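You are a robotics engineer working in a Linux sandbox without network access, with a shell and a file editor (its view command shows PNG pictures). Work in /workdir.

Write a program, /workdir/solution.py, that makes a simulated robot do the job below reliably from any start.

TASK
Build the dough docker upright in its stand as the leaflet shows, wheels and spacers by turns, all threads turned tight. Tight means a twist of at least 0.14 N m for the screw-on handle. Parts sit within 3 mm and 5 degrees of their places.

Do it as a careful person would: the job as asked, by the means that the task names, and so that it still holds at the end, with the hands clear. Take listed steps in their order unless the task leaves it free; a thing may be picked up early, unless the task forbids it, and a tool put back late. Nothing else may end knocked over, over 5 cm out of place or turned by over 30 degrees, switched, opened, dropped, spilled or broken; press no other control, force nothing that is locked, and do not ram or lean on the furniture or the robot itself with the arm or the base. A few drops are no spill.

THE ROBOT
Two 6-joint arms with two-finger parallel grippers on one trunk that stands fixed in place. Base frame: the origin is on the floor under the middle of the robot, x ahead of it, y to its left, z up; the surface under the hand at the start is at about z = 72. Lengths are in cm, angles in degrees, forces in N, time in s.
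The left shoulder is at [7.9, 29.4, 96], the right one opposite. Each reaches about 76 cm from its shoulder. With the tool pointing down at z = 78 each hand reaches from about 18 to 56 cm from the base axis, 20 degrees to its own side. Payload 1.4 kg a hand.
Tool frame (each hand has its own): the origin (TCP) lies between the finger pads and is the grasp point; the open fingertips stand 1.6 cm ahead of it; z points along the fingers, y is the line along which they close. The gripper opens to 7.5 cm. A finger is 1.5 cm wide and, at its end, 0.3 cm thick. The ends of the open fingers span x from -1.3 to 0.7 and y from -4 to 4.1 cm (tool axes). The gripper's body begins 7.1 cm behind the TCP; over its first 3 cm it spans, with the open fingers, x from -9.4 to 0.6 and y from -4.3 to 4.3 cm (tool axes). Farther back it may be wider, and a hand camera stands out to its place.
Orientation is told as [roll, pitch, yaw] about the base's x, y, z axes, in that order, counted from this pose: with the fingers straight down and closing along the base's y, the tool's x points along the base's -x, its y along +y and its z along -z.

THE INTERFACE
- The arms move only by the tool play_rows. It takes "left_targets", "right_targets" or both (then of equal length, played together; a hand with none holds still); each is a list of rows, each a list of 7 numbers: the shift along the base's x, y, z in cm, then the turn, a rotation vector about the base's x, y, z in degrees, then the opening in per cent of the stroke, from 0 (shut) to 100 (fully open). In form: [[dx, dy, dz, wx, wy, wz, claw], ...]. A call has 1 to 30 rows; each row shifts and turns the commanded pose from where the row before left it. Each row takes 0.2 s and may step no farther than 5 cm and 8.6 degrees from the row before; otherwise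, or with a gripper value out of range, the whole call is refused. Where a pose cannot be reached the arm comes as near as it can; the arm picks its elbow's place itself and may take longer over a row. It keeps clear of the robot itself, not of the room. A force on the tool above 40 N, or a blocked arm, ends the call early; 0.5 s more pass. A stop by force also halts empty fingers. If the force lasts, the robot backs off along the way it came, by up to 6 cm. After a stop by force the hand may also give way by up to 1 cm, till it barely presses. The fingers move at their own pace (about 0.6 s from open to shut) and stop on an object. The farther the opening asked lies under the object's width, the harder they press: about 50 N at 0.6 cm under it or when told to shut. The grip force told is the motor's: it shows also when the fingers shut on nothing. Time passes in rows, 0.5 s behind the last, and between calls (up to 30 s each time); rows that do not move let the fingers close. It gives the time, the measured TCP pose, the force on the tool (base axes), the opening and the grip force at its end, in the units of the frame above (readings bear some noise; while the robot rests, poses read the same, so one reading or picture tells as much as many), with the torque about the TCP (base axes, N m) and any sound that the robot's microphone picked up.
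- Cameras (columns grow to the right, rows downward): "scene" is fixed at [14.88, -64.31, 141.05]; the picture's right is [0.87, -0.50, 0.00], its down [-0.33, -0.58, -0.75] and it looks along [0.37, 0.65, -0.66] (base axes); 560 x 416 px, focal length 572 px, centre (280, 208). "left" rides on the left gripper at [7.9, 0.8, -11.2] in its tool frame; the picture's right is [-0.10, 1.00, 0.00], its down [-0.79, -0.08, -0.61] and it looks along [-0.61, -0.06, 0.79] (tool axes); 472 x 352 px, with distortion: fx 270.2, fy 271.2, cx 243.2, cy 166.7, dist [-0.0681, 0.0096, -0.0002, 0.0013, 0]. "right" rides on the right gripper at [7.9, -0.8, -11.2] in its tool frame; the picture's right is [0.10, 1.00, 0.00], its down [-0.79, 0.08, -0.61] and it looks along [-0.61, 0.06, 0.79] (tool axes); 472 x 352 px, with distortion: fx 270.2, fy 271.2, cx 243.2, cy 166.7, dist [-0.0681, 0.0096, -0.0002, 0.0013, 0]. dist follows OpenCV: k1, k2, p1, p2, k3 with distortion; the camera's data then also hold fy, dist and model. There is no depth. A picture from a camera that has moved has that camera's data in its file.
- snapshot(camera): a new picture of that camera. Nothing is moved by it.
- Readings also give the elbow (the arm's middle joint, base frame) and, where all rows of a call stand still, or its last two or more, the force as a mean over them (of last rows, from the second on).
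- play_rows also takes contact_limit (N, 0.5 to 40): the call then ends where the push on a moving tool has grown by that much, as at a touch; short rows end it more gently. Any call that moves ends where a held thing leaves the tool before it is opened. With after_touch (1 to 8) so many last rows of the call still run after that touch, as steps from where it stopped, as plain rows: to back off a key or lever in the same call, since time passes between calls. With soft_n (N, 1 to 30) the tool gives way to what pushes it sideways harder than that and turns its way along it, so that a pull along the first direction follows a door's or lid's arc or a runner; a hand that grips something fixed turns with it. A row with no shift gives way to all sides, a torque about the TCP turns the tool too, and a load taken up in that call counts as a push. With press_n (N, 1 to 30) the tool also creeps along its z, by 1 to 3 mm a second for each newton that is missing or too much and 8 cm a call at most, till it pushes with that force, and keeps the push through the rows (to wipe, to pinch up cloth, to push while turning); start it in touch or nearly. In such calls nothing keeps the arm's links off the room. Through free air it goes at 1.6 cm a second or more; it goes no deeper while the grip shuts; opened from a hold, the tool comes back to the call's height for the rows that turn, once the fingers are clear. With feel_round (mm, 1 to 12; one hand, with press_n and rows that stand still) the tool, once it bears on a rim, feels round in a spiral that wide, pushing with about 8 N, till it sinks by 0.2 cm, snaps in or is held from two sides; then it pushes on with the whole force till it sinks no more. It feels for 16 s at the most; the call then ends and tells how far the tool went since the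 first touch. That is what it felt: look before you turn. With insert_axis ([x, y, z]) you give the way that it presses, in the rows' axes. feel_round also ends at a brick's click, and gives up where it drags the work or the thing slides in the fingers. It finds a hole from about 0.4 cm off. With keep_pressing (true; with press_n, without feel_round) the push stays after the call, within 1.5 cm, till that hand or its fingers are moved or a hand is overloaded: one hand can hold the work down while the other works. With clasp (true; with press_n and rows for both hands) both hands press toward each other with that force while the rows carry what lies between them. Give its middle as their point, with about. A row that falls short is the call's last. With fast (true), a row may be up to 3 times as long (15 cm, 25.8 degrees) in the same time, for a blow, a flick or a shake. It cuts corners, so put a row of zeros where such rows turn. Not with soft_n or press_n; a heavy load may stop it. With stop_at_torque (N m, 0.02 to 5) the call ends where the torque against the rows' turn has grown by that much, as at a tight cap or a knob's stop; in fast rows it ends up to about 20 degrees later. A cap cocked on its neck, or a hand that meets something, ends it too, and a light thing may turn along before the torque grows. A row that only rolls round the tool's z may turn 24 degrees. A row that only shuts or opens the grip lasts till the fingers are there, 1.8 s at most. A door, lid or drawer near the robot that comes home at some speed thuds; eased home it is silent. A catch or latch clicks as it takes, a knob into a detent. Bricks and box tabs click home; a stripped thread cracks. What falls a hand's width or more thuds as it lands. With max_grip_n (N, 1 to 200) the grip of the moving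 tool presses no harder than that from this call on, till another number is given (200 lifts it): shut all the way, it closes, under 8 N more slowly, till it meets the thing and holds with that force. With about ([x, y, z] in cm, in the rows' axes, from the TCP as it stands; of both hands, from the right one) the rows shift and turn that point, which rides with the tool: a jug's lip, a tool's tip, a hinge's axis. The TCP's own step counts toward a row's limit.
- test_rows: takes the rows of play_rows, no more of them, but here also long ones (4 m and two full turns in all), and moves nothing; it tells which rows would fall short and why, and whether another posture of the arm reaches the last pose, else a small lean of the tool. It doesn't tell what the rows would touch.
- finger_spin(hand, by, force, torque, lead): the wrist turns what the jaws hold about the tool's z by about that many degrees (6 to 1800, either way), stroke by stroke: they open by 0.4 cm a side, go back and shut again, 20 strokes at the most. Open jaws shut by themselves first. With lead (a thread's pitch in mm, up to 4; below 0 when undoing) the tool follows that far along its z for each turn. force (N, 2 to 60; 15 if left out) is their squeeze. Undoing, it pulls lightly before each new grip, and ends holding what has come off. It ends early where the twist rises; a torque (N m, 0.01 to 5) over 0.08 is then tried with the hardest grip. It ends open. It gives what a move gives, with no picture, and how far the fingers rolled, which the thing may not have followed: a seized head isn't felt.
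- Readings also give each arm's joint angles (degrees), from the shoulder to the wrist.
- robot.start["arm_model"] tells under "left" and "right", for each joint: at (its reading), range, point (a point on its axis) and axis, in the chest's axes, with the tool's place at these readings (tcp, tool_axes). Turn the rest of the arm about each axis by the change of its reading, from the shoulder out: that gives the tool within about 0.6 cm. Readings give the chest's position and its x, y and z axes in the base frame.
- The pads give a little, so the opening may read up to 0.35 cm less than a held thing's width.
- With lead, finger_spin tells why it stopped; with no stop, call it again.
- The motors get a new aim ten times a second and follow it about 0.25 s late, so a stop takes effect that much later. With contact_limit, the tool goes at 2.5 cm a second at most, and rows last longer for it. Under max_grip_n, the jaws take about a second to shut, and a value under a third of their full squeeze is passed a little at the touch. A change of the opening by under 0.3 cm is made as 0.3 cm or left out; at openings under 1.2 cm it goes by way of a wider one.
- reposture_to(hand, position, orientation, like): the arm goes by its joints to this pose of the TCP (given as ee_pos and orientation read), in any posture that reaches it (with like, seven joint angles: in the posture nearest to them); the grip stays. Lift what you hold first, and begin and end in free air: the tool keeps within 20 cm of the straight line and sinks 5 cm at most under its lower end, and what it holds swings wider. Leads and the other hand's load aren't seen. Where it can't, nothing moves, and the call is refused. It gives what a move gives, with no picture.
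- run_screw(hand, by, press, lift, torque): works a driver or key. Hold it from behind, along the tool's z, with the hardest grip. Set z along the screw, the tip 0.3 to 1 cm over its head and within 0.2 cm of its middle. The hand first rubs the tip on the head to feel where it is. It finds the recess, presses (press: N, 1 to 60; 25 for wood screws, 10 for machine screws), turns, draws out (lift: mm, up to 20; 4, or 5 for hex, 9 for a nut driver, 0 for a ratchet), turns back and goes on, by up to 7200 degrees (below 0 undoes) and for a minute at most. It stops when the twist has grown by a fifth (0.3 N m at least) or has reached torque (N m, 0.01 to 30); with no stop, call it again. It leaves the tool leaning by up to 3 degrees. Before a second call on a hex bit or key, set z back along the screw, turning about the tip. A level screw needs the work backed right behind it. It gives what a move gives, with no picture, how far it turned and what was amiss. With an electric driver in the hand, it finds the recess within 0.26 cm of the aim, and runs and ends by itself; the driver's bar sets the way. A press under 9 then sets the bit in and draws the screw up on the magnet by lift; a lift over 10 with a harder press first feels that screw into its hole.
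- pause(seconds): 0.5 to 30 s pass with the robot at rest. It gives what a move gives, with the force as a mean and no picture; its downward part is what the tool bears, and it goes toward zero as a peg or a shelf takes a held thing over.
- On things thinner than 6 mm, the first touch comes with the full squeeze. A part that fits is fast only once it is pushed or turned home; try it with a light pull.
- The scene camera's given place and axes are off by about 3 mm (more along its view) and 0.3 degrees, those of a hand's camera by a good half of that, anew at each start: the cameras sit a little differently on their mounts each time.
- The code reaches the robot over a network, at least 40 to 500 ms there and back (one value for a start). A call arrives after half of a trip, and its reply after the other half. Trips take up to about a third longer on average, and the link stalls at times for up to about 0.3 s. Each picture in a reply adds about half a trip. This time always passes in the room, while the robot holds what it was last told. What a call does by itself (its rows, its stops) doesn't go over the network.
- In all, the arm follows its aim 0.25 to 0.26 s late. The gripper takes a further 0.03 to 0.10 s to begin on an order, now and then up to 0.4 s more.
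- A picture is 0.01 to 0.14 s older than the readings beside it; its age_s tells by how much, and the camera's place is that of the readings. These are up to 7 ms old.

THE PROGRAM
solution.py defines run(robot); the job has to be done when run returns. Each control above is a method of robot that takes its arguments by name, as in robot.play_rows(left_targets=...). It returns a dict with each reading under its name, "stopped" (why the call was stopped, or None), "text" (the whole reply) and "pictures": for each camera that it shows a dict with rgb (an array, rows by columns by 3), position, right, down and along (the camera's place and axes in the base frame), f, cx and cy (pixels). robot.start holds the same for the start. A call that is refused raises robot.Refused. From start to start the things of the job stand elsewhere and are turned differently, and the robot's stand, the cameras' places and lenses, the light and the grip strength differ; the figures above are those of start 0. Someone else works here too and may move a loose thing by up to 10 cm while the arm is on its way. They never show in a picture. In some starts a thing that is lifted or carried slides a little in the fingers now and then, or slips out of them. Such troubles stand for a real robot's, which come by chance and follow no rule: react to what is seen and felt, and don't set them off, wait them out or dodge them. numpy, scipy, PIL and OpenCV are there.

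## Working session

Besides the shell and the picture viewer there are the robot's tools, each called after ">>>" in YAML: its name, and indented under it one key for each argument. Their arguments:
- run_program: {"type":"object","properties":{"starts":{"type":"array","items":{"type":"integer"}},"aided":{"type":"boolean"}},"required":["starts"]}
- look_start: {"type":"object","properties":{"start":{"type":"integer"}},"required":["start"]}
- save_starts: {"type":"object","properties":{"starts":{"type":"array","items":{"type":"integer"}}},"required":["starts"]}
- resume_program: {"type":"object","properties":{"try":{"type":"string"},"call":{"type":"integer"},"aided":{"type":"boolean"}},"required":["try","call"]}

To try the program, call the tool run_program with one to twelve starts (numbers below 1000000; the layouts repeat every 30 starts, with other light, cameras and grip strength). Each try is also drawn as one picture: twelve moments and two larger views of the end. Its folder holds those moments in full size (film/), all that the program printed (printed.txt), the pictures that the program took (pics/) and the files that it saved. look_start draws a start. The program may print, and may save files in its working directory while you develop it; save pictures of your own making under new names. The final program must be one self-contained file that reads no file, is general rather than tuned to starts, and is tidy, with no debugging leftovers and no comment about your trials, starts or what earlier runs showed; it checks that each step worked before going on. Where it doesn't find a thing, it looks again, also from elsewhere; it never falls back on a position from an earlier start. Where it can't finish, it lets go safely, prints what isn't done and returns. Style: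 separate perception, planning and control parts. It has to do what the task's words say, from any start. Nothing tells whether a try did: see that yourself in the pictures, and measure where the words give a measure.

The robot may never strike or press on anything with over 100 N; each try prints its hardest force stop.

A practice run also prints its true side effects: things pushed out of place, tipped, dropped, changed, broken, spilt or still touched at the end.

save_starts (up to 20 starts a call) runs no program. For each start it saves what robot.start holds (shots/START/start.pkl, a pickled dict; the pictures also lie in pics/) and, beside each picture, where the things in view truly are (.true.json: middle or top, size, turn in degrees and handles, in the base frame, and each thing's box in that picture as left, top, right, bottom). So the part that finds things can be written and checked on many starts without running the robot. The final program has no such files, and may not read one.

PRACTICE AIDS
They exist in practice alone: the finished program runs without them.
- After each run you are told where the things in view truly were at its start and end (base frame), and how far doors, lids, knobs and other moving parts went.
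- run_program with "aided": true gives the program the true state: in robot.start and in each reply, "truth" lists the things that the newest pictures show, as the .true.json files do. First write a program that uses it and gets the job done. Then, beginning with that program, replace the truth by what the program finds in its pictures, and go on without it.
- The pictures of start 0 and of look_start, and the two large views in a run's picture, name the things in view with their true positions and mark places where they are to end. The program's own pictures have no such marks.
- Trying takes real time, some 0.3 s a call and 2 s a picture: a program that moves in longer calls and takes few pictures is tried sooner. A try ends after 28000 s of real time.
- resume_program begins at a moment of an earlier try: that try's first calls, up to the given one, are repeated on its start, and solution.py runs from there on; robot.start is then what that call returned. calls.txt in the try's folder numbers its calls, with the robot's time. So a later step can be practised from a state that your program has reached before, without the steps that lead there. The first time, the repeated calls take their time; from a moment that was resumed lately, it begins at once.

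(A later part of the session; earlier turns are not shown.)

```bash
cd /workdir && cat src/g_finder.py src/k_scout.py devkit.py mk.sh
```

```text
# ======================================================================================
# Perception, part 5: finding things whose places are not known.
# ======================================================================================

class Patch:
    """How a kind of thing looks from above: a patch of one tint, at some height, that stands out from its surround."""

    AREA = (12.0, 72.0), (-64.0, 62.0)

    def __init__(self, tint, height, outline, band, cell, period=0, turns=1, hole=None, least=0.15):
        self.tint, self.height, self.cell, self.least = np.float32(unit(TINTS[tint])), height, cell, least
        self.reach = np.linalg.norm(outline, axis=1).max()
        self.angles = np.arange(turns) * period / turns
        self.kernels = []
        half = int((self.reach + band) / cell) + 1

        def filled(points):
            corners = np.int32(np.round((points[:, ::-1] / cell + half) * 16))
            return cv2.fillConvexPoly(np.zeros((2 * half + 1,) * 2, np.float32), corners, 1, shift=4)

        for angle in self.angles:
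            inside = filled(outline @ spins(UP, angle)[:2, :2].T)
            outside = np.float32(ndimage.distance_transform_edt(1 - inside) * cell <= band) - inside
            if hole is not None:
                inside, outside = inside - filled(hole), outside / outside.sum() + filled(hole) / filled(hole).sum()
            self.kernels.append((inside / inside.sum(), outside / outside.sum()))

    def candidates(self, picture, camera, clear, most):
        """The points and headings at which a picture looks most like this patch, best first."""
        x, y = np.meshgrid(*(np.arange(low, high, self.cell) for low, high in self.AREA), indexing='ij')
        points = np.stack([x, y, np.full(x.shape, self.height)], axis=-1)
        local = carry(inverse(camera), points)
        u, v = np.float32(np.moveaxis(picture.project(local), -1, 0))
        known = cv2.remap(clear, u, v, cv2.INTER_NEAREST) * np.float32(local[..., 2] > 0.55 * np.linalg.norm(local, axis=-1))
        values = cv2.remap(np.log(picture.rgb + 15) @ self.tint, u, v, cv2.INTER_LINEAR) * known
        scores = []
        for kernels in self.kernels:
            shares = [cv2.filter2D(known, -1, kernel, borderType=cv2.BORDER_CONSTANT) for kernel in kernels]
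            inside, outside = (cv2.filter2D(values, -1, kernel, borderType=cv2.BORDER_CONSTANT) / (share + 1e-4)
                               for kernel, share in zip(kernels, shares))
            scores.append((inside - outside) * np.sqrt(np.clip(np.minimum(*shares) - 0.3, 0, 1) / 0.7))
        best, turns = np.max(scores, axis=0), np.argmax(scores, axis=0)
        peaks = np.argwhere(best >= np.maximum(ndimage.maximum_filter(best, int(min(1.5 * self.reach, 6) / self.cell)), self.least))
        peaks = sorted(map(tuple, peaks), key=lambda at: -best[at])[:most]
        return [(points[at], self.angles[turns[at]]) for at in peaks]


class Finder:
    """Looks through pictures for the things of the job, and enters those whose edges fit into the belief."""

    COUNT = {STAND: 1, BOARD: 2, SPINDLE: 1, WHEEL: 5, SPACER: 4, HANDLE: 1}
    PATCHES = {STAND: Patch('blue', TABLE + 1.2, rectangle(16, 12), 1.5, 0.4, 180, 30),
               BOARD: Patch('slate', TABLE + 1, rectangle(32, 27), 1.5, 0.5, 180, 45),
               SPINDLE: Patch('yellow', TABLE + 6, circle(1.3), 1.2, 0.25, least=0.08),
               WHEEL: Patch('white', TABLE + 2.5, circle(1.6), 1.2, 0.15, hole=circle(0.4)),
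               SPACER: Patch('red', TABLE + 1.6, circle(1.2), 0.8, 0.2),
               HANDLE: Patch('yellow', TABLE + 2.6, rectangle(5.9, 2.5), 1.0, 0.25, 180, 18, least=0.08)}
    TURNS = {STAND: ([0], 4), BOARD: ([0, 90], 3), SPINDLE: ([0, 30, 60], 8), WHEEL: ([0, 18], 6), SPACER: ([0], 0.1),
             HANDLE: ([0, 180], 6)}
    SURE = {STAND: 0.7, BOARD: 0.83, SPINDLE: 0.62, WHEEL: 0.6, SPACER: 0.7, HANDLE: 0.72}

    def __init__(self, eyes):
        self.eyes, self.belief = eyes, eyes.belief
        self.wanted, self.last_seen = dict(self.COUNT), {}

    def known(self, model):
        return [name for name, kind in self.belief.models.items() if kind is model]

    def missing(self, model):
        return max(0, self.wanted[model] - len(self.known(model)))

    def lose(self, name):
        self.last_seen[self.belief.models[name]] = np.append(self.belief.spot(name)[:2], TABLE + BOARD_HEIGHT)
        self.belief.forget(name)

    def board_edge(self, point):
        """How far a point lies outside the nearest board (below 0: on it), and the direction away from it."""
        found = [(FAR, UP)]
        for board in map(self.belief.place, self.known(BOARD)):
            local = carry(inverse(board), point)[:2]
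            beyond = np.abs(local) - BOARD.blocks[0].half[:2]
            found.append((beyond.max(), board[:3, beyond.argmax()] * np.sign(local[beyond.argmax()])))
        return min(found, key=lambda entry: entry[0])

    def ways_to_lie(self, model, point):
        """The height, the slope and the doubt about both with which a thing may rest near a point."""
        flat = [0.04, 0.3]
        if model in (STAND, BOARD, SPINDLE):
            return [(TABLE + BOARD_HEIGHT * (model is SPINDLE), np.eye(3), flat)]
        beyond, outward = self.board_edge(point)
        reach, middle, ways = np.linalg.norm(model.skin[:, :2], axis=1).max(), TABLE + model.height / 2, []
        if self.missing(BOARD) and beyond > reach:
            return [(middle + BOARD_HEIGHT / 2, np.eye(3), [0.5, 8])]
        if beyond < 0.8:
            ways.append((middle + BOARD_HEIGHT, np.eye(3), flat))
        if beyond > model.width / 2 - 0.8:
            ways.append((middle, np.eye(3), flat))
        if -0.8 < beyond < reach + 0.8:
            ways += [(middle + 0.7, rotation(np.cross(UP, outward) * slope), [0.3, 8]) for slope in (12, 25, 42)]
        return ways

    def suppose(self, picture, name, model, place, doubt):
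        """Enter a thing as lying where the picture shows it, at a known height and slope."""
        belief, (height, slope), spin = self.belief, doubt, self.TURNS[model][1]
        side = 0.4 + 0.08 * self.PATCHES[model].reach + 0.6 * (model is SPINDLE)
        belief.put(name, inverse(belief.place(picture.camera)) @ place, [side, side, 0.01, 10, 10, spin], picture.camera, model)
        along = place[:3, :3].T @ unit(place[:3, 3] - belief.spot(picture.camera))
        belief.loosen(name, np.pad(np.outer(along, along) * 9, (0, 3)))
        belief.attach(name, None)
        belief.assume(name, None, place, [99, 99, height, slope, slope, 99])
        if model is SPINDLE:
            belief.put('holder', np.eye(4), [0.01] * 6, name, HOLDER)
            belief.attach('holder', None)

    def examine(self, picture, model, point, angle):
        """Try the ways in which a thing may lie at a candidate point, and keep the best if it fits."""
        belief, eye = self.belief, self.belief.spot(picture.camera)
        names = [model.kind] if self.COUNT[model] == 1 else [f'{model.kind} {k}' for k in range(self.COUNT[model])]
        name = next(name for name in names if name not in belief.models)
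        before, trials = belief.saved(), []
        for (height, slope, doubt), spin in itertools.product(self.ways_to_lie(model, point), self.TURNS[model][0]):
            shown = height + {WHEEL: 0.9, SPACER: 0.1, HANDLE: 0.4}.get(model, point[2] - height)
            middle = eye + (point - eye) * (shown - eye[2]) / (point[2] - eye[2])
            place = pose([*middle[:2], height], slope) @ turn(z=angle + spin) @ shift(x=0.7 * (model is HANDLE))
            self.suppose(picture, name, model, place, doubt)
            match = self.eyes.match(picture, name)
            if match.outline.share > (0.3 if model is SPINDLE else 0.5) and match.outline.length > 50:
                belief.correct(match.slopes, match.prior, match.nudge, match.covariance)
                trials.append((match.score - 0.005 * doubt[1], belief.saved()))
            belief.restore(before)
        score, after = max(trials, key=lambda trial: trial[0], default=(0, None))
        if score >= self.SURE[model]:
            belief.restore(after)
        return score

    def is_taken(self, model, point):
        """Whether a thing that is known already lies at this point."""
        rivals = [name for name, kind in self.belief.models.items() if (kind is BOARD) == (model is BOARD) and model is not STAND]
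        return any(block.moved(self.belief.place(name)).distance(point) < 0.3
                   for name in rivals for block in self.belief.models[name].blocks)

    def search(self, picture, model):
        """Enter the missing things of one kind that a picture shows."""
        if self.missing(model):
            camera, clear = self.belief.place(picture.camera), self.eyes.clear_pixels(picture)
            for point, angle in self.PATCHES[model].candidates(picture, camera, clear, self.wanted[model] + 3):
                if self.missing(model) and not self.is_taken(model, point):
                    self.examine(picture, model, point, angle)

    def find_stand(self, picture):
        """Sight the stand, or find it anew. It keeps its place in the belief until it is seen elsewhere."""
        if 'stand' in self.belief.models and self.eyes.sight(picture, 'stand').seen:
            return True
        before = self.belief.saved()
        self.belief.forget('stand')
        self.search(picture, STAND)
        if self.missing(STAND):
            self.belief.restore(before)
            return False
        return True

    def review(self, camera):
        """Take a picture and bring all things up to date by it. The stand shows first how the camera is truly tilted."""
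        belief, picture = self.belief, self.eyes.snap(camera)
        if self.eyes.rig.openings.get(camera, 0) > STROKE - 0.1:
            self.eyes.sight(picture, camera)
        seen = {'stand'} if self.find_stand(picture) else set()
        if self.missing(STAND) or belief.doubt(picture.camera, 'stand')[3:].max() > 1.2:
            return seen
        for model in list(self.COUNT)[1:]:
            for name in [name for name, kind in belief.models.items() if kind.kind == model.kind]:
                sighting = self.eyes.sight(picture, name)
                if sighting.seen:
                    seen.add(name)
                elif sighting.gone and model in (WHEEL, SPACER, HANDLE) and belief.parents[name] is None:
                    self.lose(name)
            known = set(self.known(model))
            self.search(picture, model)
            seen |= set(self.known(model)) - known
        self.add_peg()
        return seen

    def add_peg(self):
        """The board that carries the spindle's holder has a low peg on its other half."""
        for board in self.known(BOARD) if 'holder' in self.belief.models and not self.known(PEG) else ():
            holder = self.belief.relative('holder', board)[0][:3, 3]
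            if BOARD.blocks[0].distance(holder) < 1:
                self.belief.put('peg', shift(*(-np.sign(holder[1]) * PEG_ON_BOARD), BOARD_HEIGHT), [0.01] * 6, board, PEG)


# ======================================================================================
# The job, part 1: looking round.
# ======================================================================================

class Scout:
    """Takes the cameras to where they can see the things that are wanted."""

    LOOKOUTS = [(26, 14, -30, 0), (26, 29, 0, 0), (28, 34, 12, 6)]
    HEIGHT = 100.5
    UNKNOWN_AIR = box(200, 300, TABLE, TABLE + BOARD_HEIGHT + TIP + 1).moved(shift(x=118))

    def __init__(self, mover, finder):
        self.mover, self.finder = mover, finder
        self.rig, self.planner, self.belief = mover.rig, mover.planner, mover.belief

    def review(self, camera):
        seen = self.finder.review(camera)
        self.planner.keep_out = self.far_wall() if 'holder' in self.belief.models else [self.UNKNOWN_AIR]
        return seen

    def far_wall(self):
        """The leaflet stands behind the parts and leans back; the arms stay in front of where it may be."""
        middle = self.belief.spot('holder')
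        spots = [self.belief.spot(name) for name, model in self.belief.models.items() if model is not BOARD]
        foot = max([middle[0] + 17] + [x + 7 for x, y, _ in spots if y < middle[1] + 45])
        return [box(20, 60, -10, 30).moved(shift(foot, middle[1] + 12, TABLE) @ turn(y=25) @ shift(x=10))]

    def from_lookouts(self, hand):
        """Yields after each picture."""
        for x, y, yaw, tilt in self.LOOKOUTS:
            self.rig.preset_fingers(hand, STROKE)
            if self.mover.go(hand, pose([x, side_of(hand) * y, self.HEIGHT], tool_axes(side_of(hand) * yaw, tilt))):
                yield self.review(hand)

    def look_at(self, hand, point, distance, dip=62, toward=None):
        self.rig.preset_fingers(hand, STROKE)
        there = self.mover.visit(hand, self.planner.viewpoints(hand, np.asarray(point, float), distance, dip, toward))
        return self.review(hand) if there else set()

    def survey(self):
        """Rise over all that may stand on the table, find out how each arm truly stands, and find the things."""
        self.planner.keep_out = [self.UNKNOWN_AIR]
        for hand in HANDS:
            self.mover.rise(hand, max(0.0, self.HEIGHT - self.belief.spot(hand)[2]))
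        for hand in HANDS:
            self.mover.park(hand)
        for hand in reversed(HANDS):
            list(self.from_lookouts(hand))
            self.mover.park(hand)
        for model in (STAND, SPINDLE):
            self.hunt(model)
        for hand in HANDS:
            self.look_at(hand, self.belief.spot('stand'), 30, 50)
            self.look_at(hand, self.belief.spot('stand') + [2, 28 * side_of(hand), 0], 38)
            self.mover.park(hand)

    def views(self, model):
        """Take pictures from one place after another, where the thing was last first. Yields after each."""
        idle = [hand for hand in HANDS if not self.planner.held_by(hand)]
        last = self.finder.last_seen.pop(model, None)
        lead = 1 if (model is WHEEL if last is None else last[1] > 0) else -1
        idle.sort(key=lambda hand: -lead * side_of(hand))
        for hand in idle if last is not None else ():
            yield self.look_at(hand, last, 32)
            self.mover.park(hand)
        for hand in idle:
            yield from self.from_lookouts(hand)
            self.mover.park(hand)
        yield self.review('scene')
        for hand in idle:
            for y, x in zip(*grid([28, 46, 8], [29, 43, 57])):
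                yield self.look_at(hand, [x, side_of(hand) * y, TABLE], 25)
            self.mover.park(hand)

    def hunt(self, model, count=1):
        """Look round until so many things of a kind are known."""
        views = self.views(model)
        while len(self.finder.known(model)) < count:
            if next(views, None) is None:
                raise Setback(f'no {model.kind} was found')


# ---------------------------------------------------------------- development kit
import io,pickle,sys,time,base64,zlib,traceback
np.set_printoptions(precision=2,suppress=True,linewidth=220)
LOGF=open('log.txt','w'); PICS=[]; DEV=dict(calls=0,truth=None,t=0,pic=None)
def log(*a): print('%4d %6.1f'%(DEV['calls'],DEV['t']),*a,file=LOGF,flush=True)
_print=print
def say(*a): _print('[%d]'%DEV['calls'],*a); log('SAY',*a)
class Tap:
    def __init__(self,robot): self.robot,self.start,self.Refused=robot,robot.start,robot.Refused
    def __getattr__(self,name):
        def call(**k):
            r=getattr(self.robot,name)(**k); DEV['calls']+=1; DEV['t']=r.get('time_s',DEV['t'])
            if r.get('truth'): DEV['truth']=r['truth'] if isinstance(r['truth'],list) else r['truth']['things']
            if name=='snapshot': DEV['pic']=r['pictures'][k['camera']]
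            for l in r['text'].split('\n'):
                if name!='snapshot' and l.strip() and not l.startswith(('left_','right_','chest','time_s','left joints','right joints','truth')):
                    (log if 'torque grew' in l else say)('TEXT',l[:200])
            return r
        return call
def after(cls,name,fn):
    f=getattr(cls,name)
    def g(self,*a,**k):
        r=f(self,*a,**k); fn(self,r,*a,**k); return r
    setattr(cls,name,g)
def before(cls,name,fn):
    f=getattr(cls,name)
    def g(self,*a,**k):
        fn(self,*a,**k); return f(self,*a,**k)
    setattr(cls,name,g)
NAMED={'STAND':STAND,'BOARD':BOARD,'WHEEL':WHEEL,'SPACER':SPACER,'SPINDLE':SPINDLE,'HANDLE':HANDLE,'HOLDER':HOLDER,'PEG':PEG}
def plain(B):
    return dict(d={k:v for k,v in B.__dict__.items() if k not in('kinematics','models')},
        models={n:next((k for k,v in NAMED.items() if v is m),None) or sum(s.material in('red',None) for s in m.shape.solids) for n,m in B.models.items()})
def unplain(B,st):
    B.__dict__.update(st['d']); B.models={n:NAMED[k] if k in NAMED else spindle_model(k) for n,k in st['models'].items()}
def _snap(self,picture,camera):
    picture.n=DEV['calls']; picture.marks=[]; st=plain(self.belief); st['d']['covariance']=np.float32(st['d']['covariance'])
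    data={k:v for k,v in DEV['pic'].items() if k!='rgb'}
    PICS.append(dict(n=picture.n,camera=camera,data=data,openings=dict(self.rig.openings),belief=pickle.dumps(st),marks=picture.marks,truth=DEV['truth']))
after(Eyes,'snap',_snap)
LAST=[]
after(Eyes,'match',lambda self,m,*a:LAST.append(m))
before(Eyes,'sight',lambda *a:LAST.clear())
def _sight(self,s,picture,name):
    m=max(LAST,key=lambda m:m.score)
    if m.outline.length>=25:
        log('   see',picture.camera[:-7],name,'ok' if s.seen else 'GONE' if s.gone else 'NO','/'.join('%.2f'%x.support for x in LAST),'len %d share %.2f surp %.0f'%(m.outline.length,m.outline.share,m.surprise),m.nudge)
        picture.marks.append((name,np.float16(m.outline.pixels),s.seen))
after(Eyes,'sight',_sight)
after(Finder,'examine',lambda self,score,picture,model,point,angle:score>.45 and log('   find',model.kind,point,'%.2f'%score,'ok' if score>=self.SURE[model] else 'NO'))
def _follow(self,r,hand,postures,**k):
    if len(postures):
        e=self.belief.place(hand)[:3,3]-self.kinematics[hand].forward(np.reshape(postures,(-1,6))[-1])[:3,3]
        log('  go',sys._getframe(2).f_code.co_name,hand,self.belief.spot(hand),'miss',e,'F',np.array(self.reading[hand+'_contact_force']),'Tz',self.reading[hand+'_wrist_torque'][2],'w',self.openings[hand])
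after(Rig,'follow',_follow)
after(Rig,'grip',lambda self,r,hand,w:log('  grip',hand,r,self.openings[hand]))
after(Mover,'visit',lambda self,r,hand,*a:r or log('  NOVISIT',hand,sys._getframe(2).f_code.co_name))
def true_of(word):
    return ' '.join('%s y%d t%d'%(x['centre'],x['yaw'],x['tilt']) for x in DEV['truth'] or () if x['name'].endswith(word))
before(Picker,'pick',lambda self,g,seat:log('PICK',g.name,g.hand,'cost %.2f'%g.cost,self.belief.spot(g.name),'slope %.0f'%angle_between(UP,self.belief.place(g.name)[:3,2]),'tilt %.0f'%angle_between(-UP,g.hold[:3,2]),'relay'*(not seat)))
after(Picker,'pick',lambda self,g,*a:log('HELD',g.name,nudge_of(self.belief.values[g.name]@g.hold),self.belief.joint_error(g.hand)))
after(Fitting,'watch',lambda self,r,**k:log(' OFF',sys._getframe(2).f_code.co_name,self.offset(),'tilt %.1f'%angle_between(self.planner.entry(self.seat)[:3,2],(self.belief.place(self.hand)@self.foot())[:3,2]),
    'yaw %.1f'%wrap(heading(self.belief.relative(self.name,self.seat.base)[0][:3,0]),90),self.belief.doubt(self.name,self.seat.base,self.seat.foot)[:3]))
for cls,name in((Scout,'survey'),(Scout,'views'),(Picker,'lay_down'),(Fitting,'present'),(Fitting,'engage'),(Job,'fell_into_place'),(Job,'shows'),(Screwing,'undo'),(Screwing,'resists')):
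    before(cls,name,lambda self,*a,name=name:log(name.upper(),*[getattr(x,'kind',x) for x in a if isinstance(x,(str,Model))]))
after(Screwing,'tighten',lambda self,r,*a:log('TIGHTEN',r,self.strokes))
after(Scout,'survey',lambda self,r:log('MISSING',{m.kind:self.finder.missing(m) for m in Finder.COUNT if self.finder.missing(m)}))
def save(job,model):
    r=job.rig; name=lambda m:next(k for k,v in NAMED.items() if v is m)
    st=dict(B=plain(job.belief),rig={k:getattr(r,k) for k in('aim','openings','claw','sag','bands','mounts','grips')},start=DEV['start'],calls=DEV['calls'],count=job.count,parts=len(job.parts),
        wanted={name(m):n for m,n in job.finder.wanted.items()},failed=job.planner.failed_grasps)
    pickle.dump(st,open('state_%d.pkl'%DEV['calls'],'wb')); log('STEP',model.kind,job.count)
before(Job,'persist',save)
_Job=Job
def Job(robot):
    if not STATE:
        DEV['start']={k:v for k,v in robot.start.items() if k!='truth'}; DEV['start']['pictures']={c:{**d,'rgb':np.zeros((4,4,3))} for c,d in robot.start['pictures'].items()}
        return _Job(robot)
    now=robot.start; DEV['start']=robot.start=STATE['start']; DEV['calls']=STATE['calls']; job=_Job(robot); r=job.rig; robot.start=now
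    for k,v in STATE['rig'].items(): getattr(r,k).update(v)
    unplain(job.belief,STATE['B']); job.count=STATE['count']; job.parts=job.parts[-STATE['parts']:]
    job.finder.wanted={NAMED[k]:n for k,n in STATE['wanted'].items()}; job.planner.failed_grasps=STATE['failed']; job.planner.keep_out=job.scout.far_wall()
    return job
_run=run
def run(robot):
    global print
    print=lambda *a,**k:_print(*a,**k) if k else say(*a)
    try: _run(Tap(robot))
    except Exception: say(traceback.format_exc()[-900:])
    finally: pickle.dump((DEV['start'],PICS),open('pics.pkl','wb')); say('END t',DEV['t'],'cpu %.0f'%time.process_time())
#!/bin/sh
# usage: mk.sh [state.pkl] [extra.py] -> solution.py = sources + devkit
cd /workdir; (cat src/*.py devkit.py
if [ -n "$1" ]; then python3 -c "import base64,zlib,sys;print('STATE=pickle.loads(zlib.decompress(base64.b64decode(%r)))'%base64.b64encode(zlib.compress(open('$1','rb').read())))"; else echo STATE=None; fi
if [ -n "$2" ]; then cat $2; fi) > solution.py; python3 -c "import ast;ast.parse(open('solution.py').read())"
```

```bash
cd /workdir && cat src/d_edges.py; ls runs | tail -30; ls runs/021_start6; cat build.py; cat ov.py
```

```text
# ======================================================================================
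# Perception, part 1: fitting known shapes to the edges in pictures.
# ======================================================================================

# The direction in RGB in which each material differs from what usually lies behind it.
TINTS = {'plain': (0, 0, 0), 'red': (1, -0.5, -0.5), 'blue': (-0.7, -0.1, 0.8),
         'wood': (0.8, 0.1, -0.7), 'yellow': (0, 1, -1), 'white': (1, 1, 1), 'dark': (-1, -1, -1), 'slate': (-1, -0.1, 0.5)}


class Shape:
    """Convex solids, and the rims of holes in their faces, as sampled edge points."""

    def __init__(self, solids, holes=(), spacing=0.15, above=-np.inf):
        self.solids = list(solids)
        lines = []
        for index, solid in enumerate(self.solids):
            for a, b, first, second in solid.edges() if solid.material else ():
                crease = solid.creases and first @ second < 0.6
                lines.append((a, b, first, second, crease, index, solid.material))
        for outline, face in holes:
            rim = carry(face, lift(outline, 0))
            for a, b in zip(rim, np.roll(rim, -1, axis=0)):
                lines.append((a, b, face[:3, 2], face[:3, 2], True, -1, 'plain'))
        samples = []
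        for a, b, first, second, crease, index, material in lines:
            length = np.linalg.norm(b - a)
            count = max(1, round(length / spacing))
            rest = [*unit(b - a), *first, *second, *unit(TINTS[material]), crease, index, length / count]
            samples += [[*(a + (b - a) * (k + 0.5) / count), *rest] for k in range(count)]
        samples = np.array([sample for sample in samples if sample[2] > above])
        self.points, self.tangents, self.first, self.second, self.tints = np.split(samples[:, :15], 5, axis=1)
        self.crease, self.owner, self.length = samples[:, 15] > 0, samples[:, 16], samples[:, 17]

    def untinted(self):
        shape = copy.copy(self)
        shape.tints = 0 * self.tints
        return shape

    def visible(self, eye):
        """The indices of the edge points seen from eye, and which of them are on the outline."""
        sight = eye - self.points
        a, b = (self.first * sight).sum(1), (self.second * sight).sum(1)
        outline = (a > 0) != (b > 0)
        steep = np.minimum(a, b) > 0.06 * np.linalg.norm(sight, axis=1)
        index = np.flatnonzero(outline | (steep & self.crease))
        starts = self.points[index] + 0.03 * unit(sight[index])
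        seen = np.ones(len(index), bool)
        for k, solid in enumerate(self.solids):
            seen &= (self.owner[index] == k) | ~solid.hides(starts, eye, -0.005)
        return index[seen], outline[index[seen]]


class Picture:
    """One camera picture. Points are given in the camera's axes: right, down, along."""

    PAD = 80

    def __init__(self, data):
        self.rgb = np.asarray(data['rgb'], np.float32)
        self.size = np.array(self.rgb.shape[1::-1])
        self.focal = np.array([data['f'], data.get('fy', data['f'])], float)
        self.centre = np.array([data['cx'], data['cy']], float) - 0.5
        self.distortion = np.array(data.get('dist', np.zeros(5)), float)
        self.pose = pose(data['position'], square_up(np.transpose([data['right'], data['down'], data['along']])))
        smooth = cv2.GaussianBlur(self.rgb, (0, 0), 0.6)
        self.slopes = [cv2.Scharr(smooth, cv2.CV_32F, *d) / 32 for d in ((1, 0), (0, 1))]
        self.level = cv2.GaussianBlur(self.rgb.mean(2), (0, 0), 3) + 40
        self.fields = {}

    def project(self, points):
        x, y = np.moveaxis(points[..., :2] / np.maximum(points[..., 2:], 0.5), -1, 0)
        k1, k2, p1, p2, k3 = self.distortion
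        r2 = np.minimum(x * x + y * y, 2.0)
        gain = 1 + r2 * (k1 + r2 * (k2 + r2 * k3))
        bent = [x * gain + 2 * p1 * x * y + p2 * (r2 + 2 * x * x), y * gain + p1 * (r2 + 2 * y * y) + 2 * p2 * x * y]
        return np.stack(bent, axis=-1) * self.focal + self.centre

    def flow(self, place, points):
        """How the pixels of a shape's points move for each of the six ways to nudge the shape."""
        moved = np.array([carry(place @ nudge(1e-3 * way), points) for way in np.eye(6)])
        return np.moveaxis(self.project(moved) - self.project(carry(place, points)), 0, -1) / 1e-3

    def ray(self, pixel):
        ray = np.append((pixel - self.centre) / self.focal, 1.0)
        for _ in range(6):
            ray[:2] += (pixel - self.project(ray)) / self.focal
        return unit(ray)

    def shows(self, points, blockers=(), border=2.0):
        """Which points are in the picture and not behind a blocker (solids, their place, a margin)."""
        pixels = self.project(points)
        seen = (points[:, 2] > 2) & np.all((pixels > border) & (pixels < self.size - 1 - border), axis=1)
        for solids, place, margin in blockers:
            back = inverse(place)
            local, eye = carry(back, points), back[:3, 3]
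            rays = unit(local - eye)
            for solid in solids:
                toward = solid.middle - eye
                near = seen & (toward @ toward - (rays @ toward) ** 2 < (solid.radius + 2 * margin) ** 2)
                if near.any():
                    seen[near] = ~solid.hides(local[near], eye, margin)
        return seen

    @staticmethod
    def read(image, pixels):
        grid = np.asarray(pixels, np.float32)
        return cv2.remap(image, grid[..., 0], grid[..., 1], cv2.INTER_CUBIC, borderMode=cv2.BORDER_REPLICATE)

    def field(self, sector, tint):
        """The edge quality everywhere for one of 16 normals, a little widened, less its local mean."""
        key = (sector if any(tint) else sector % 8, tint)
        if key not in self.fields:
            normal = np.float32([np.cos(sector * np.pi / 8), np.sin(sector * np.pi / 8)])
            quality = cv2.GaussianBlur(edge_quality(*self.slopes, self.level, normal, np.float32(tint))[0], (0, 0), 0.8)
            self.fields[key] = np.pad(quality - 0.5 * cv2.blur(quality, (15, 15)), self.PAD)
        return self.fields[key]


def edge_quality(right, down, level, normals, tints):
    """How much colour slopes look like an edge with this outward normal, and their size across it."""
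    across = right * normals[..., :1] + down * normals[..., 1:]
    ones = np.ones(3, np.float32)
    power = (across * across) @ ones
    size = np.sqrt(power) + 1e-6
    aligned = power / ((right * right + down * down) @ ones + 1e-6)
    contrast = power / (power + (0.04 * level) ** 2)
    polarity = 1 - 0.7 * np.clip(4 * ((across * tints) @ ones) / size, 0, 1)
    return contrast * aligned ** 2 * polarity, size


class Outline:
    """The edges of a shape as they appear in a picture from a given place (shape to camera)."""

    def __init__(self, picture, shape, place, blockers=(), most=400):
        index, outer = shape.visible(inverse(place)[:3, 3])
        seen = picture.shows(carry(place, shape.points[index]), blockers)
        self.share = shape.length[index[seen]].sum() / (shape.length[index].sum() + 1e-9)
        step = max(1, int(np.ceil(seen.sum() / most)))
        index, outer = index[seen][::step], outer[seen][::step]
        self.picture, self.points, self.owner = picture, shape.points[index], shape.owner[index]
        self.pixels = picture.project(carry(place, self.points))
        along = picture.project(carry(place, self.points + 0.01 * shape.tangents[index])) - self.pixels
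        outward = shape.first[index] + shape.second[index]
        outward = picture.project(carry(place, self.points + 0.01 * outward)) - self.pixels
        normals = unit(along[:, ::-1] * [1, -1])
        self.normals = normals * np.where((normals * outward).sum(1, keepdims=True) < 0, -1, 1)
        self.tints = shape.tints[index] * outer[:, None]
        self.weights = np.minimum(np.linalg.norm(along, axis=1) * 100 * shape.length[index] * step, 3.0)
        self.length = float(self.weights.sum())

    def find_edges(self, reach):
        """Along each normal: the offsets of the edges in the picture, and their quality."""
        offsets = np.arange(-np.ceil(reach) - 0.5, np.ceil(reach) + 0.75, 0.5)
        pixels = self.pixels[:, None] + offsets[:, None] * self.normals[:, None]
        right, down, level = (Picture.read(image, pixels) for image in (*self.picture.slopes, self.picture.level))
        quality, size = edge_quality(right, down, level, self.normals[:, None], self.tints[:, None])
        before, here, after = size[:, :-2], size[:, 1:-1], size[:, 2:]
        peak = (here >= before) & (here > after)
        fine = 0.25 * (after - before) / np.maximum(2 * here - before - after, 1e-6)
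        strongest = ndimage.maximum_filter1d(here, 13, axis=1)
        return offsets[1:-1] + np.clip(fine, -0.25, 0.25), quality[:, 1:-1] * peak * np.sqrt(here / strongest)

    def support(self):
        """The share of the outline that lies on edges of the picture."""
        if not self.length:
            return 0.0
        offsets, quality = self.find_edges(3)
        met = (np.minimum(1.6 * quality, 1) * np.exp(-0.5 * (offsets / 0.9) ** 2)).max(axis=1)
        return float(met @ self.weights / self.length)

    def slide(self, reach):
        """The mean edge quality under the outline for each shift of up to reach pixels."""
        total = np.zeros((2 * reach + 1,) * 2, np.float32)
        corners = np.round(self.pixels).astype(int) + Picture.PAD - reach
        sectors = np.round(np.arctan2(self.normals[:, 1], self.normals[:, 0]) * 8 / np.pi).astype(int) % 16
        for (x, y), sector, tint, weight in zip(corners, sectors, self.tints, self.weights):
            total += weight * self.picture.field(sector, tuple(tint))[y:y + len(total), x:x + len(total)]
        return total / (self.length + 1e-9)


class Match:
    """A shape laid on its edges in a picture, from an expected place and that place's covariance.

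    nudge: how the shape lies off the expected place. covariance: what doubt is left about that.
    support: the share of its outline that the picture bears out. surprise: how unlikely the nudge was.
    """

    SHORTEST = 25

    def __init__(self, picture, shape, place, covariance, blockers=()):
        self.picture, self.shape, self.place, self.blockers = picture, shape, place, blockers
        self.prior, self.stiffness = covariance, np.linalg.inv(covariance)
        self.nudge, self.covariance, self.support, self.surprise = np.zeros(6), covariance, 0.0, 0.0
        self.outline = self.outline_at(self.nudge)
        best = -1.0
        for start in self.starts() if self.outline.length >= self.SHORTEST else ():
            six, left, outline = self.refine(start)
            support, surprise = outline.support(), six @ self.stiffness @ six
            if outline.length >= self.SHORTEST and support - 0.004 * surprise > best:
                best = support - 0.004 * surprise
                self.nudge, self.covariance, self.outline = six, left, outline
                self.support, self.surprise = support, surprise

    @property
    def score(self):
        return self.support - 0.004 * self.surprise

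    def outline_at(self, six, most=400):
        return Outline(self.picture, self.shape, self.place @ nudge(six), self.blockers, most)

    def starts(self):
        """The likeliest nudges from a coarse search over shifts and the two main changes of outline."""
        flow = self.picture.flow(self.place, self.outline.points)
        slope = flow.mean(0)
        scatter = slope @ self.prior @ slope.T
        gain = self.prior @ slope.T @ np.linalg.inv(scatter)
        reach = min(Picture.PAD, int(3.5 * np.sqrt(np.linalg.eigvalsh(scatter)[-1])) + 1)
        root = (np.eye(6) - gain @ slope) @ np.linalg.cholesky(self.prior)
        across = np.einsum('ni,nij->nj', self.outline.normals, flow) @ root
        _, sizes, ways = np.linalg.svd(across / np.sqrt(len(across)), full_matrices=False)
        counts = np.minimum(sizes[:2] * 1.1, [4, 2]).astype(int)
        if reach <= 4 and not counts.any():
            return [np.zeros(6)]
        shifts = np.stack(np.meshgrid(*[np.arange(-reach, reach + 1)] * 2), axis=-1)
        unlikely = ((shifts @ np.linalg.inv(scatter + np.eye(2))) * shifts).sum(-1)
        found = []
        for steps in itertools.product(*(np.arange(-n, n + 1) * 2.5 / (n + 0.5) for n in counts)):
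            six = root @ (steps @ ways[:2])
            outline = self.outline_at(six, 120)
            scores = outline.slide(reach) * min(1.0, 1.5 * outline.share / self.outline.share)
            scores -= 0.004 * (unlikely + np.square(steps).sum())
            for at in map(tuple, np.argwhere(scores >= np.maximum(ndimage.maximum_filter(scores, 7), 0.7 * scores.max()))):
                found.append((scores[at], six + gain @ shifts[at]))
        found.sort(key=lambda entry: -entry[0])
        return [six for score, six in found[:3] if score >= 0.7 * found[0][0]]

    def refine(self, six):
        normal = self.stiffness
        for width in (2.5, 1.8, 1.2, 0.8, 0.6, 0.6):
            outline = self.outline_at(six)
            if outline.length < self.SHORTEST:
                break
            targets, quality = outline.find_edges(2.5 * width + 1)
            slope = np.einsum('ni,nij->nj', outline.normals, self.picture.flow(self.place @ nudge(six), outline.points))
            weights, step = outline.weights / (4 * width ** 2), np.zeros(6)
            for _ in range(6):
                share = quality * np.exp(-0.5 * ((targets - (slope @ step)[:, None]) / width) ** 2)
                share /= share.sum(1, keepdims=True) + 0.15
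                normal = (slope.T * (weights * share.sum(1))) @ slope + self.stiffness
                step = np.linalg.solve(normal, slope.T @ (weights * (share * targets).sum(1)) - self.stiffness @ six)
            six = nudge_of(nudge(six) @ nudge(step))
        return six, np.linalg.inv(normal), self.outline_at(six)
008_start3
009_start25
009_start3
010_start0
011_start0
011_start5
012_start0
013_start0
014_start0
014_start1
014_start10
014_start11
014_start2
014_start3
014_start4
014_start5
014_start6
014_start7
014_start8
014_start9
015_start0
016_start0
017_start0
018_start0
019_start0
020_start0
021_start1
021_start14
021_start3
021_start6
calls.txt
film
film.png
log.txt
pics
pics.pkl
printed.txt
solution.py
state_30.pkl
import glob
def source(): return ''.join(open(f).read() for f in sorted(glob.glob('/workdir/src/*.py')))
if __name__=='__main__':
    open('/workdir/solution.py','w').write(source()); open('/workdir/lib.py','w').write(source())
"""ov.py run call... : overlays of the pictures taken at these calls -> v/a.png"""
exec(open('dbg.py').read())
import sys,glob
def load_run(run): return pickle.load(open(glob.glob(f'runs/{run}*/pics.pkl')[0],'rb'))
def rgb_of(run,p):
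    d=glob.glob(f'runs/{run}*/pics')[0]; return cv2.imread(f"{d}/{p['n']:03d}_{p['camera']}.png")
if __name__=='__main__':
    run=sys.argv[1]; start,P=load_run(run); P={p['n']:p for p in P}; ims=[]; args=sys.argv[2:]; crop='c' in args; raw='r' in args
    for n in [int(a) for a in args if a.isdigit()]:
        p=P[n]; sc=4 if crop else 1.35; im=cv2.resize(rgb_of(run,p),None,fx=sc,fy=sc,interpolation=cv2.INTER_CUBIC)
        for name,px,ok in [] if raw else p['marks']:
            for u in np.float32(px): cv2.circle(im,tuple(np.round(((u+.5)*sc-.5)*16).astype(int)),10 if crop else 5,(0,255,0) if ok else (0,0,255),-1,cv2.LINE_AA,4)
        if crop:
            c=np.float32(p['marks'][-1][1]).mean(0) if 'f' not in args else np.float32(p['marks'][0][1]).mean(0); im=cv2.getRectSubPix(im,(640,480),tuple(float(v) for v in c*sc))
        ims.append(im)
    mont(ims,'v/a.png',2,1,[a for a in args if a.isdigit()])
```

```bash
cd /workdir && grep -n -m1 "PRESENT" runs/021_start6/log.txt; sed -n '/STEP spindle/,$p' runs/021_start6/log.txt | cut -c1-190 | head -120
```

```text
127:  42   85.6 PRESENT
  30   69.9 STEP spindle 0
  30   69.9 VIEWS spindle
  30   69.9 PICK spindle right cost 0.59 [ 36.25 -47.68  73.  ] slope 0 tilt 20 
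  31   73.1   go visit left [ 22.85  49.93 100.97] miss [-0.14 -0.07 -0.02] F [-1.9 -2.4 -1.6] Tz 0.03 w 7.5
  32   75.8   go visit right [ 36.33 -47.71  96.13] miss [-0.   -0.02 -0.12] F [-2.   1.4  0.3] Tz 0.0 w 5.0
  33   75.8    see right board 1 ok 0.97 len 265 share 0.30 surp 7 [ 0.3   0.58  0.04  0.69 -0.18 -0.16]
  33   75.8    see right spindle ok 0.83 len 365 share 0.53 surp 6 [-0.06  0.11 -0.04 -0.29  0.1   1.71]
  33   75.8    see right spacer 0 ok 0.94 len 132 share 1.00 surp 4 [-0.17  0.12  0.19  0.9  -0.6   0.12]
  33   75.8    see right spacer 2 ok 0.93 len 113 share 1.00 surp 0 [ 0.01  0.    0.   -0.01 -0.04  0.01]
  34   78.1   go straight right [ 36.21 -47.54  94.56] miss [-0.04  0.07 -0.19] F [ 0.5  0.4 -0.7] Tz -0.05 w 5.0
  35   79.3   go straight right [ 36.38 -47.68  92.91] miss [ 0.13 -0.07  0.16] F [-0.9 -1.   2.2] Tz 0.01 w 5.0
  36   79.3    see right spindle ok 0.87 len 560 share 0.71 surp 2 [-0.17  0.1   0.07 -0.08  0.17  2.04]
  37   80.9   go straight right [ 36.28 -47.5   91.52] miss [ 0.03  0.07 -0.04] F [-0.4  0.   1.5] Tz -0.05 w 5.0
  38   82.0   go trim right [ 36.21 -47.51  91.27] miss [-0.04 -0.03  0.02] F [-0.5  0.5  2.1] Tz 0.01 w 5.0
  39   82.0    see right spindle ok 0.84 len 567 share 0.84 surp 9 [-0.1   0.17  0.21  0.13  0.51  0.2 ]
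  40   83.9   grip right True 0.89
  41   85.6   go straight right [ 36.02 -47.29  95.77] miss [-0.28  0.27 -0.39] F [ 0.3 -0.3 -4.3] Tz -0.03 w 0.89
  42   85.6    see right spindle ok 0.82 len 465 share 0.65 surp 2 [-0.01 -0.04 -0.11  0.12  0.72 -0.35]
  42   85.6 HELD spindle [-0.19  0.02  0.02  0.38  0.35  0.55] [ 0.61 -0.15  0.11  1.76 -0.66  1.29]
  42   85.6 PRESENT
  43   90.7   go visit right [ 31.19 -10.68  98.18] miss [-0.16 -0.05 -0.12] F [ 3.5  1.9 -0.1] Tz 0.07 w 0.89
  44   90.7    see right spindle ok 0.83 len 462 share 0.64 surp 2 [ 0.03 -0.02 -0.1   0.06  0.28 -1.12]
  44   90.7    see right stand ok 0.97 len 87 share 0.09 surp 0 [-0.07 -0.12  0.06 -0.15  0.02 -0.16]
  45   97.0   go visit left [32.4  -3.47 81.01] miss [-0.22 -0.01 -0.06] F [ 0.7 -0.4  2.2] Tz 0.03 w 7.5
  46   97.0    see left stand ok 0.77/0.78 len 691 share 0.93 surp 8 [-0.32  0.32  0.36 -1.06  0.35 -0.1 ]
  46   97.0    see left spindle ok 0.76/0.82 len 167 share 0.24 surp 2 [ 0.47  0.31  0.2  -0.27 -2.49  1.04]
  46   97.0 ENGAGE
  47   99.0   go straight right [ 31.64 -10.77  95.69] miss [-0.   -0.01 -0.  ] F [0.3 0.3 1.7] Tz -0.05 w 0.89
  48  100.0   go trim right [ 31.74 -10.77  95.54] miss [-0.03 -0.13 -0.17] F [0.9 1.2 0.3] Tz -0.06 w 0.89
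  49  101.0   go trim right [ 31.79 -10.71  95.57] miss [ 0.01 -0.   -0.08] F [4.5 2.9 0.1] Tz 0.03 w 0.89
  50  102.0   go trim right [ 31.64 -10.8   95.66] miss [-0.09 -0.1   0.01] F [ 1.5  1.3 -1.6] Tz -0.04 w 0.89
  51  103.1   go trim right [ 31.73 -10.76  95.68] miss [-0.   -0.03  0.01] F [-1.6  0.4 -2.7] Tz -0.02 w 0.89
  52  103.1    see left stand ok 0.79 len 646 share 0.87 surp 5 [-0.05  0.04 -0.02 -0.54 -0.16  0.15]
  52  103.1    see left spindle ok 0.81 len 280 share 0.42 surp 2 [-0.28 -0.1  -0.14 -0.88  0.93  2.03]
  52  103.1  OFF align [-0.04  0.03  0.35] tilt 0.6 yaw 2.1 [0.07 0.07 0.04]
  53  104.8   go trim right [ 31.7  -10.66  95.59] miss [-0.05 -0.01  0.  ] F [ 0.6  0.2 -1.7] Tz 0.06 w 0.89
  54  105.8   go trim right [ 31.71 -10.69  95.6 ] miss [-0.04 -0.07  0.  ] F [ 1.3  0.9 -2.1] Tz -0.02 w 0.89
  55  106.9   go trim right [ 31.71 -10.69  95.59] miss [-0.04 -0.05 -0.02] F [ 0.7 -0.5 -2.7] Tz -0.01 w 0.89
  56  107.9   go trim right [ 31.87 -10.5   95.62] miss [0.13 0.13 0.03] F [ 0.9  1.2 -1.6] Tz -0.02 w 0.89
  57  109.0   go trim right [ 31.72 -10.54  95.63] miss [-0.03  0.13  0.02] F [ 1.5  0.8 -0.4] Tz 0.02 w 0.89
  58  110.0   go trim right [ 31.78 -10.62  95.64] miss [ 0.05 -0.    0.01] F [ 1.5  1.9 -1.4] Tz 0.03 w 0.89
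  59  111.0   go trim right [ 31.71 -10.66  95.65] miss [-0.03 -0.01  0.02] F [ 2.   2.2 -0.5] Tz 0.0 w 0.89
  60  112.0   go trim right [ 31.6  -10.81  95.59] miss [-0.12 -0.13  0.02] F [-3.1 -1.7 -2.3] Tz -0.04 w 0.89
  61  112.0    see left stand ok 0.81 len 646 share 0.87 surp 4 [-0.08  0.03 -0.01 -0.36 -0.13  0.16]
  61  112.0    see left spindle ok 0.81 len 274 share 0.42 surp 1 [-0.07  0.04  0.03 -0.18  0.34 -0.1 ]
  61  112.0  OFF align [0.03 0.11 0.4 ] tilt 0.7 yaw 2.2 [0.06 0.06 0.04]
  62  113.7   go trim right [ 31.8  -10.63  95.62] miss [0.06 0.04 0.01] F [-2.6 -2.  -1.8] Tz -0.03 w 0.89
  63  114.7   go trim right [ 31.67 -10.71  95.6 ] miss [-0.07 -0.08 -0.02] F [-0.4  0.  -1. ] Tz 0.03 w 0.89
  64  115.8   go trim right [ 31.69 -10.63  95.59] miss [-0.05  0.02 -0.02] F [-1.3 -1.8 -1.1] Tz -0.01 w 0.89
  65  116.8   go trim right [ 31.71 -10.65  95.57] miss [-0.02 -0.02 -0.02] F [-0.8 -1.1 -1.2] Tz -0.04 w 0.89
  66  117.8   go trim right [ 31.71 -10.65  95.57] miss [-0.03 -0.02 -0.  ] F [-1.1 -1.  -0.9] Tz -0.01 w 0.89
  67  118.8   go trim right [ 31.85 -10.56  95.59] miss [0.11 0.07 0.01] F [-0.2  1.  -1. ] Tz 0.06 w 0.89
  68  119.9   go trim right [ 31.68 -10.7   95.56] miss [-0.04 -0.07 -0.02] F [-0.3 -0.4 -1.7] Tz -0.01 w 0.89
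  69  120.9   go trim right [ 31.78 -10.61  95.55] miss [ 0.05  0.06 -0.01] F [ 1.7  2.  -0.5] Tz -0.03 w 0.89
  70  120.9    see left stand ok 0.81 len 643 share 0.87 surp 2 [-0.05  0.05 -0.03 -0.19 -0.13  0.08]
  70  120.9    see left spindle ok 0.80 len 272 share 0.41 surp 1 [-0.03 -0.12 -0.03 -0.3   0.17  0.42]
  70  120.9  OFF align [ 0.   -0.34  0.35] tilt 0.7 yaw 2.7 [0.06 0.06 0.03]
  71  122.5   go trim right [ 31.78 -10.59  95.55] miss [0.04 0.06 0.01] F [0.8 2.2 0.1] Tz -0.03 w 0.89
  72  123.7   go trim right [ 31.67 -10.64  95.54] miss [-0.07  0.01  0.  ] F [2.7 0.8 0.2] Tz 0.05 w 0.89
  73  124.7   go trim right [ 31.7  -10.65  95.52] miss [-0.01 -0.04 -0.03] F [-1.6 -2.6 -2.1] Tz -0.04 w 0.89
  74  125.7   go trim right [ 31.78 -10.69  95.52] miss [ 0.05 -0.07 -0.  ] F [1.8 2.  0.5] Tz 0.0 w 0.89
  75  126.8   go trim right [ 31.8  -10.55  95.54] miss [0.05 0.1  0.02] F [-0.5  0.7 -0.7] Tz -0.04 w 0.89
  76  127.8   go trim right [ 31.77 -10.64  95.53] miss [0.02 0.02 0.  ] F [-0.5  0.7  0.3] Tz -0.03 w 0.89
  77  128.9   go trim right [ 31.61 -10.64  95.53] miss [-0.13  0.01 -0.  ] F [1.  1.6 0.2] Tz 0.05 w 0.89
  78  130.0   go trim right [ 31.78 -10.58  95.52] miss [ 0.05  0.05 -0.02] F [-0.1  0.2 -1.3] Tz 0.0 w 0.89
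  79  130.0    see left stand ok 0.77 len 646 share 0.87 surp 1 [-0.02  0.05  0.   -0.19 -0.05  0.08]
  79  130.0    see left spindle ok 0.80 len 291 share 0.43 surp 0 [-0.06  0.04 -0.   -0.13  0.17  0.05]
  79  130.0  OFF align [ 0.11 -0.26  0.32] tilt 0.8 yaw 2.8 [0.06 0.06 0.03]
  80  131.7   go trim right [ 31.73 -10.6   95.5 ] miss [ 0.    0.01 -0.01] F [ 1.1  0.7 -0.4] Tz 0.04 w 0.89
  81  132.7   go trim right [ 31.73 -10.61  95.49] miss [-0.02  0.02 -0.01] F [ 0.9  0.3 -0.8] Tz 0.01 w 0.89
  82  132.7    see left stand ok 0.78 len 649 share 0.87 surp 2 [-0.02  0.02  0.01 -0.22 -0.09  0.11]
  82  132.7    see left spindle ok 0.81 len 301 share 0.44 surp 0 [-0.01  0.    0.   -0.1   0.07 -0.02]
  82  132.7  OFF align [ 0.09 -0.2   0.3 ] tilt 0.9 yaw 2.8 [0.05 0.05 0.03]
  83  135.1   go lower right [ 31.74 -10.55  95.09] miss [0.03 0.07 0.46] F [-3.1 -1.1  0.2] Tz -0.02 w 0.89
  84  135.1    see left stand ok 0.78 len 628 share 0.84 surp 1 [-0.03  0.03 -0.01 -0.08 -0.02  0.16]
  84  135.1    see left spindle ok 0.77 len 264 share 0.40 surp 1 [ 0.13  0.05 -0.    0.08 -0.35  0.04]
  84  135.1  OFF engage [ 0.12 -0.09 -0.1 ] tilt 1.4 yaw 2.8 [0.07 0.07 0.04]
  85  136.7   go straight right [ 31.52 -11.11  96.1 ] miss [ 0.02 -0.04 -0.09] F [ 2.8  3.3 -0.3] Tz 0.02 w 0.89
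  86  136.7    see left stand ok 0.77 len 679 share 0.91 surp 1 [ 0.    0.01  0.02 -0.16 -0.05  0.14]
  86  136.7    see left spindle ok 0.84 len 209 share 0.30 surp 1 [-0.09  0.09 -0.03 -0.08  0.17 -0.15]
  86  136.7  OFF engage [-0.1   0.11  0.86] tilt 0.5 yaw 0.0 [0.08 0.09 0.04]
  87  138.3   go straight right [ 31.5  -11.23  95.86] miss [-0.01 -0.14  0.17] F [ 3.4  3.1 -0.4] Tz -0.01 w 0.89
  88  139.4   go trim right [ 31.66 -11.15  95.54] miss [-0.06 -0.16 -0.11] F [-0.6 -0.3 -0.3] Tz 0.01 w 0.89
  89  140.4   go trim right [ 31.69 -11.15  95.51] miss [ 0.03 -0.07 -0.14] F [ 2.1  1.8 -2.4] Tz -0.04 w 0.89
  90  141.4   go trim right [ 31.62 -11.01  95.72] miss [-0.04  0.09  0.08] F [3.6 2.6 0.8] Tz 0.03 w 0.89
  91  142.4   go trim right [ 31.72 -11.15  95.78] miss [ 0.06 -0.08  0.06] F [ 0.8  0.1 -0.8] Tz 0.04 w 0.89
  92  143.5   go trim right [ 31.67 -11.08  95.72] miss [-0.03  0.04  0.08] F [-2.9 -1.4 -1.7] Tz -0.02 w 0.89
  93  144.5   go trim right [ 31.67 -11.07  95.68] miss [-0.02  0.04  0.04] F [-0.4 -0.4 -2. ] Tz 0.03 w 0.89
  94  144.5    see left stand ok 0.78 len 652 share 0.88 surp 1 [-0.02  0.04  0.   -0.18 -0.05 -0.03]
  94  144.5    see left spindle ok 0.87 len 218 share 0.31 surp 1 [-0.02 -0.13  0.01 -0.27 -0.06 -0.68]
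  94  144.5  OFF align [-0.08 -0.31  0.5 ] tilt 0.5 yaw -0.4 [0.08 0.1  0.05]
  95  146.1   go trim right [ 31.72 -11.14  95.45] miss [ 0.07 -0.07 -0.24] F [-1.7 -1.  -0.3] Tz -0.04 w 0.89
  96  147.2   go trim right [ 31.7  -11.07  95.51] miss [ 0.    0.04 -0.13] F [ 2.5  2.  -0.6] Tz -0.02 w 0.89
  97  148.2   go trim right [ 31.62 -11.17  95.59] miss [-0.07 -0.04 -0.04] F [ 1.   1.2 -0.9] Tz -0.02 w 0.89
  98  149.2   go trim right [ 31.68 -11.14  95.68] miss [ 0.01 -0.03  0.08] F [ 2.1  0.6 -0.7] Tz 0.0 w 0.89
  99  149.2    see left stand ok 0.77 len 652 share 0.88 surp 1 [-0.02  0.03  0.01 -0.12 -0.05  0.02]
  99  149.2    see left spindle ok 0.90 len 219 share 0.31 surp 1 [-0.02  0.08 -0.04  0.03  0.08 -0.36]
  99  149.2  OFF align [ 0.09 -0.28  0.46] tilt 0.6 yaw -0.8 [0.08 0.09 0.04]
 100  151.6   go lower right [ 31.71 -11.02  95.16] miss [0.07 0.11 0.52] F [-0.4 -0.2  4.7] Tz 0.02 w 0.89
 101  151.6    see left stand ok 0.79 len 619 share 0.83 surp 0 [-0.01  0.01 -0.01 -0.07 -0.06  0.09]
 101  151.6    see left spindle ok 0.80 len 231 share 0.34 surp 0 [ 0.04  0.02  0.01  0.04  0.08 -0.14]
 101  151.6  OFF engage [ 0.17 -0.16 -0.02] tilt 0.6 yaw -0.9 [0.08 0.09 0.03]
 102  153.2   go straight right [ 31.36 -11.29  95.93] miss [-0.15 -0.16 -0.26] F [ 2.1  0.6 -3.2] Tz -0.01 w 0.89
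 103  153.2    see left stand ok 0.78 len 673 share 0.91 surp 1 [-0.    0.01  0.02 -0.11  0.01  0.07]
 103  153.2    see left spindle ok 0.85 len 206 share 0.30 surp 1 [-0.02 -0.08  0.02 -0.19  0.26 -0.28]
 103  153.2  OFF engage [-0.19  0.41  0.75] tilt 0.9 yaw -0.0 [0.08 0.1  0.05]
 104  154.8   go straight right [ 31.48 -11.17  95.78] miss [ 0.   -0.03  0.09] F [ 1.6  0.5 -0.8] Tz -0.03 w 0.89
 105  155.8   go trim right [ 31.49 -11.05  95.66] miss [-0.09  0.02  0.02] F [-0.7 -0.9 -0.5] Tz -0.07 w 0.89
 106  156.9   go trim right [ 31.54 -11.06  95.68] miss [-0.04  0.03  0.01] F [-1.1 -0.6 -0.5] Tz -0.02 w 0.89
 107  156.9    see left stand ok 0.77 len 652 share 0.88 surp 1 [-0.01  0.02  0.   -0.17 -0.04  0.05]
 107  156.9    see left spindle ok 0.88 len 220 share 0.31 surp 0 [-0.02  0.03  0.   -0.05  0.07 -0.42]
 107  156.9  OFF align [ 0.09 -0.25  0.49] tilt 0.5 yaw -0.3 [0.08 0.09 0.04]
 108  156.9    see left stand ok 0.79 len 652 share 0.88 surp 1 [-0.   -0.   -0.   -0.14 -0.08  0.07]
 108  156.9    see left spindle ok 0.89 len 218 share 0.31 surp 0 [ 0.02  0.03  0.01 -0.02 -0.   -0.38]
 108  156.9  OFF align [ 0.12 -0.27  0.5 ] tilt 0.5 yaw -0.7 [0.06 0.08 0.04]
 109  160.1   go lower right [ 31.59 -10.94  95.17] miss [0.09 0.11 0.53] F [-1.9 -2.4  2.6] Tz -0.03 w 0.88
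 110  160.1    see left stand ok 0.77 len 619 share 0.83 surp 1 [-0.03  0.02 -0.01 -0.12 -0.03 -0.03]
 110  160.1    see left spindle ok 0.81 len 235 share 0.35 surp 0 [-0.01 -0.03 -0.03 -0.09  0.2  -0.05]
 110  160.1  OFF engage [ 0.15 -0.17 -0.04] tilt 0.3 yaw -0.8 [0.07 0.09 0.03]
 111  161.7   go straight right [ 31.44 -11.23  96.09] miss [-0.03 -0.04 -0.1 ] F [-0.8 -0.1 -4.2] Tz -0.01 w 0.88
```

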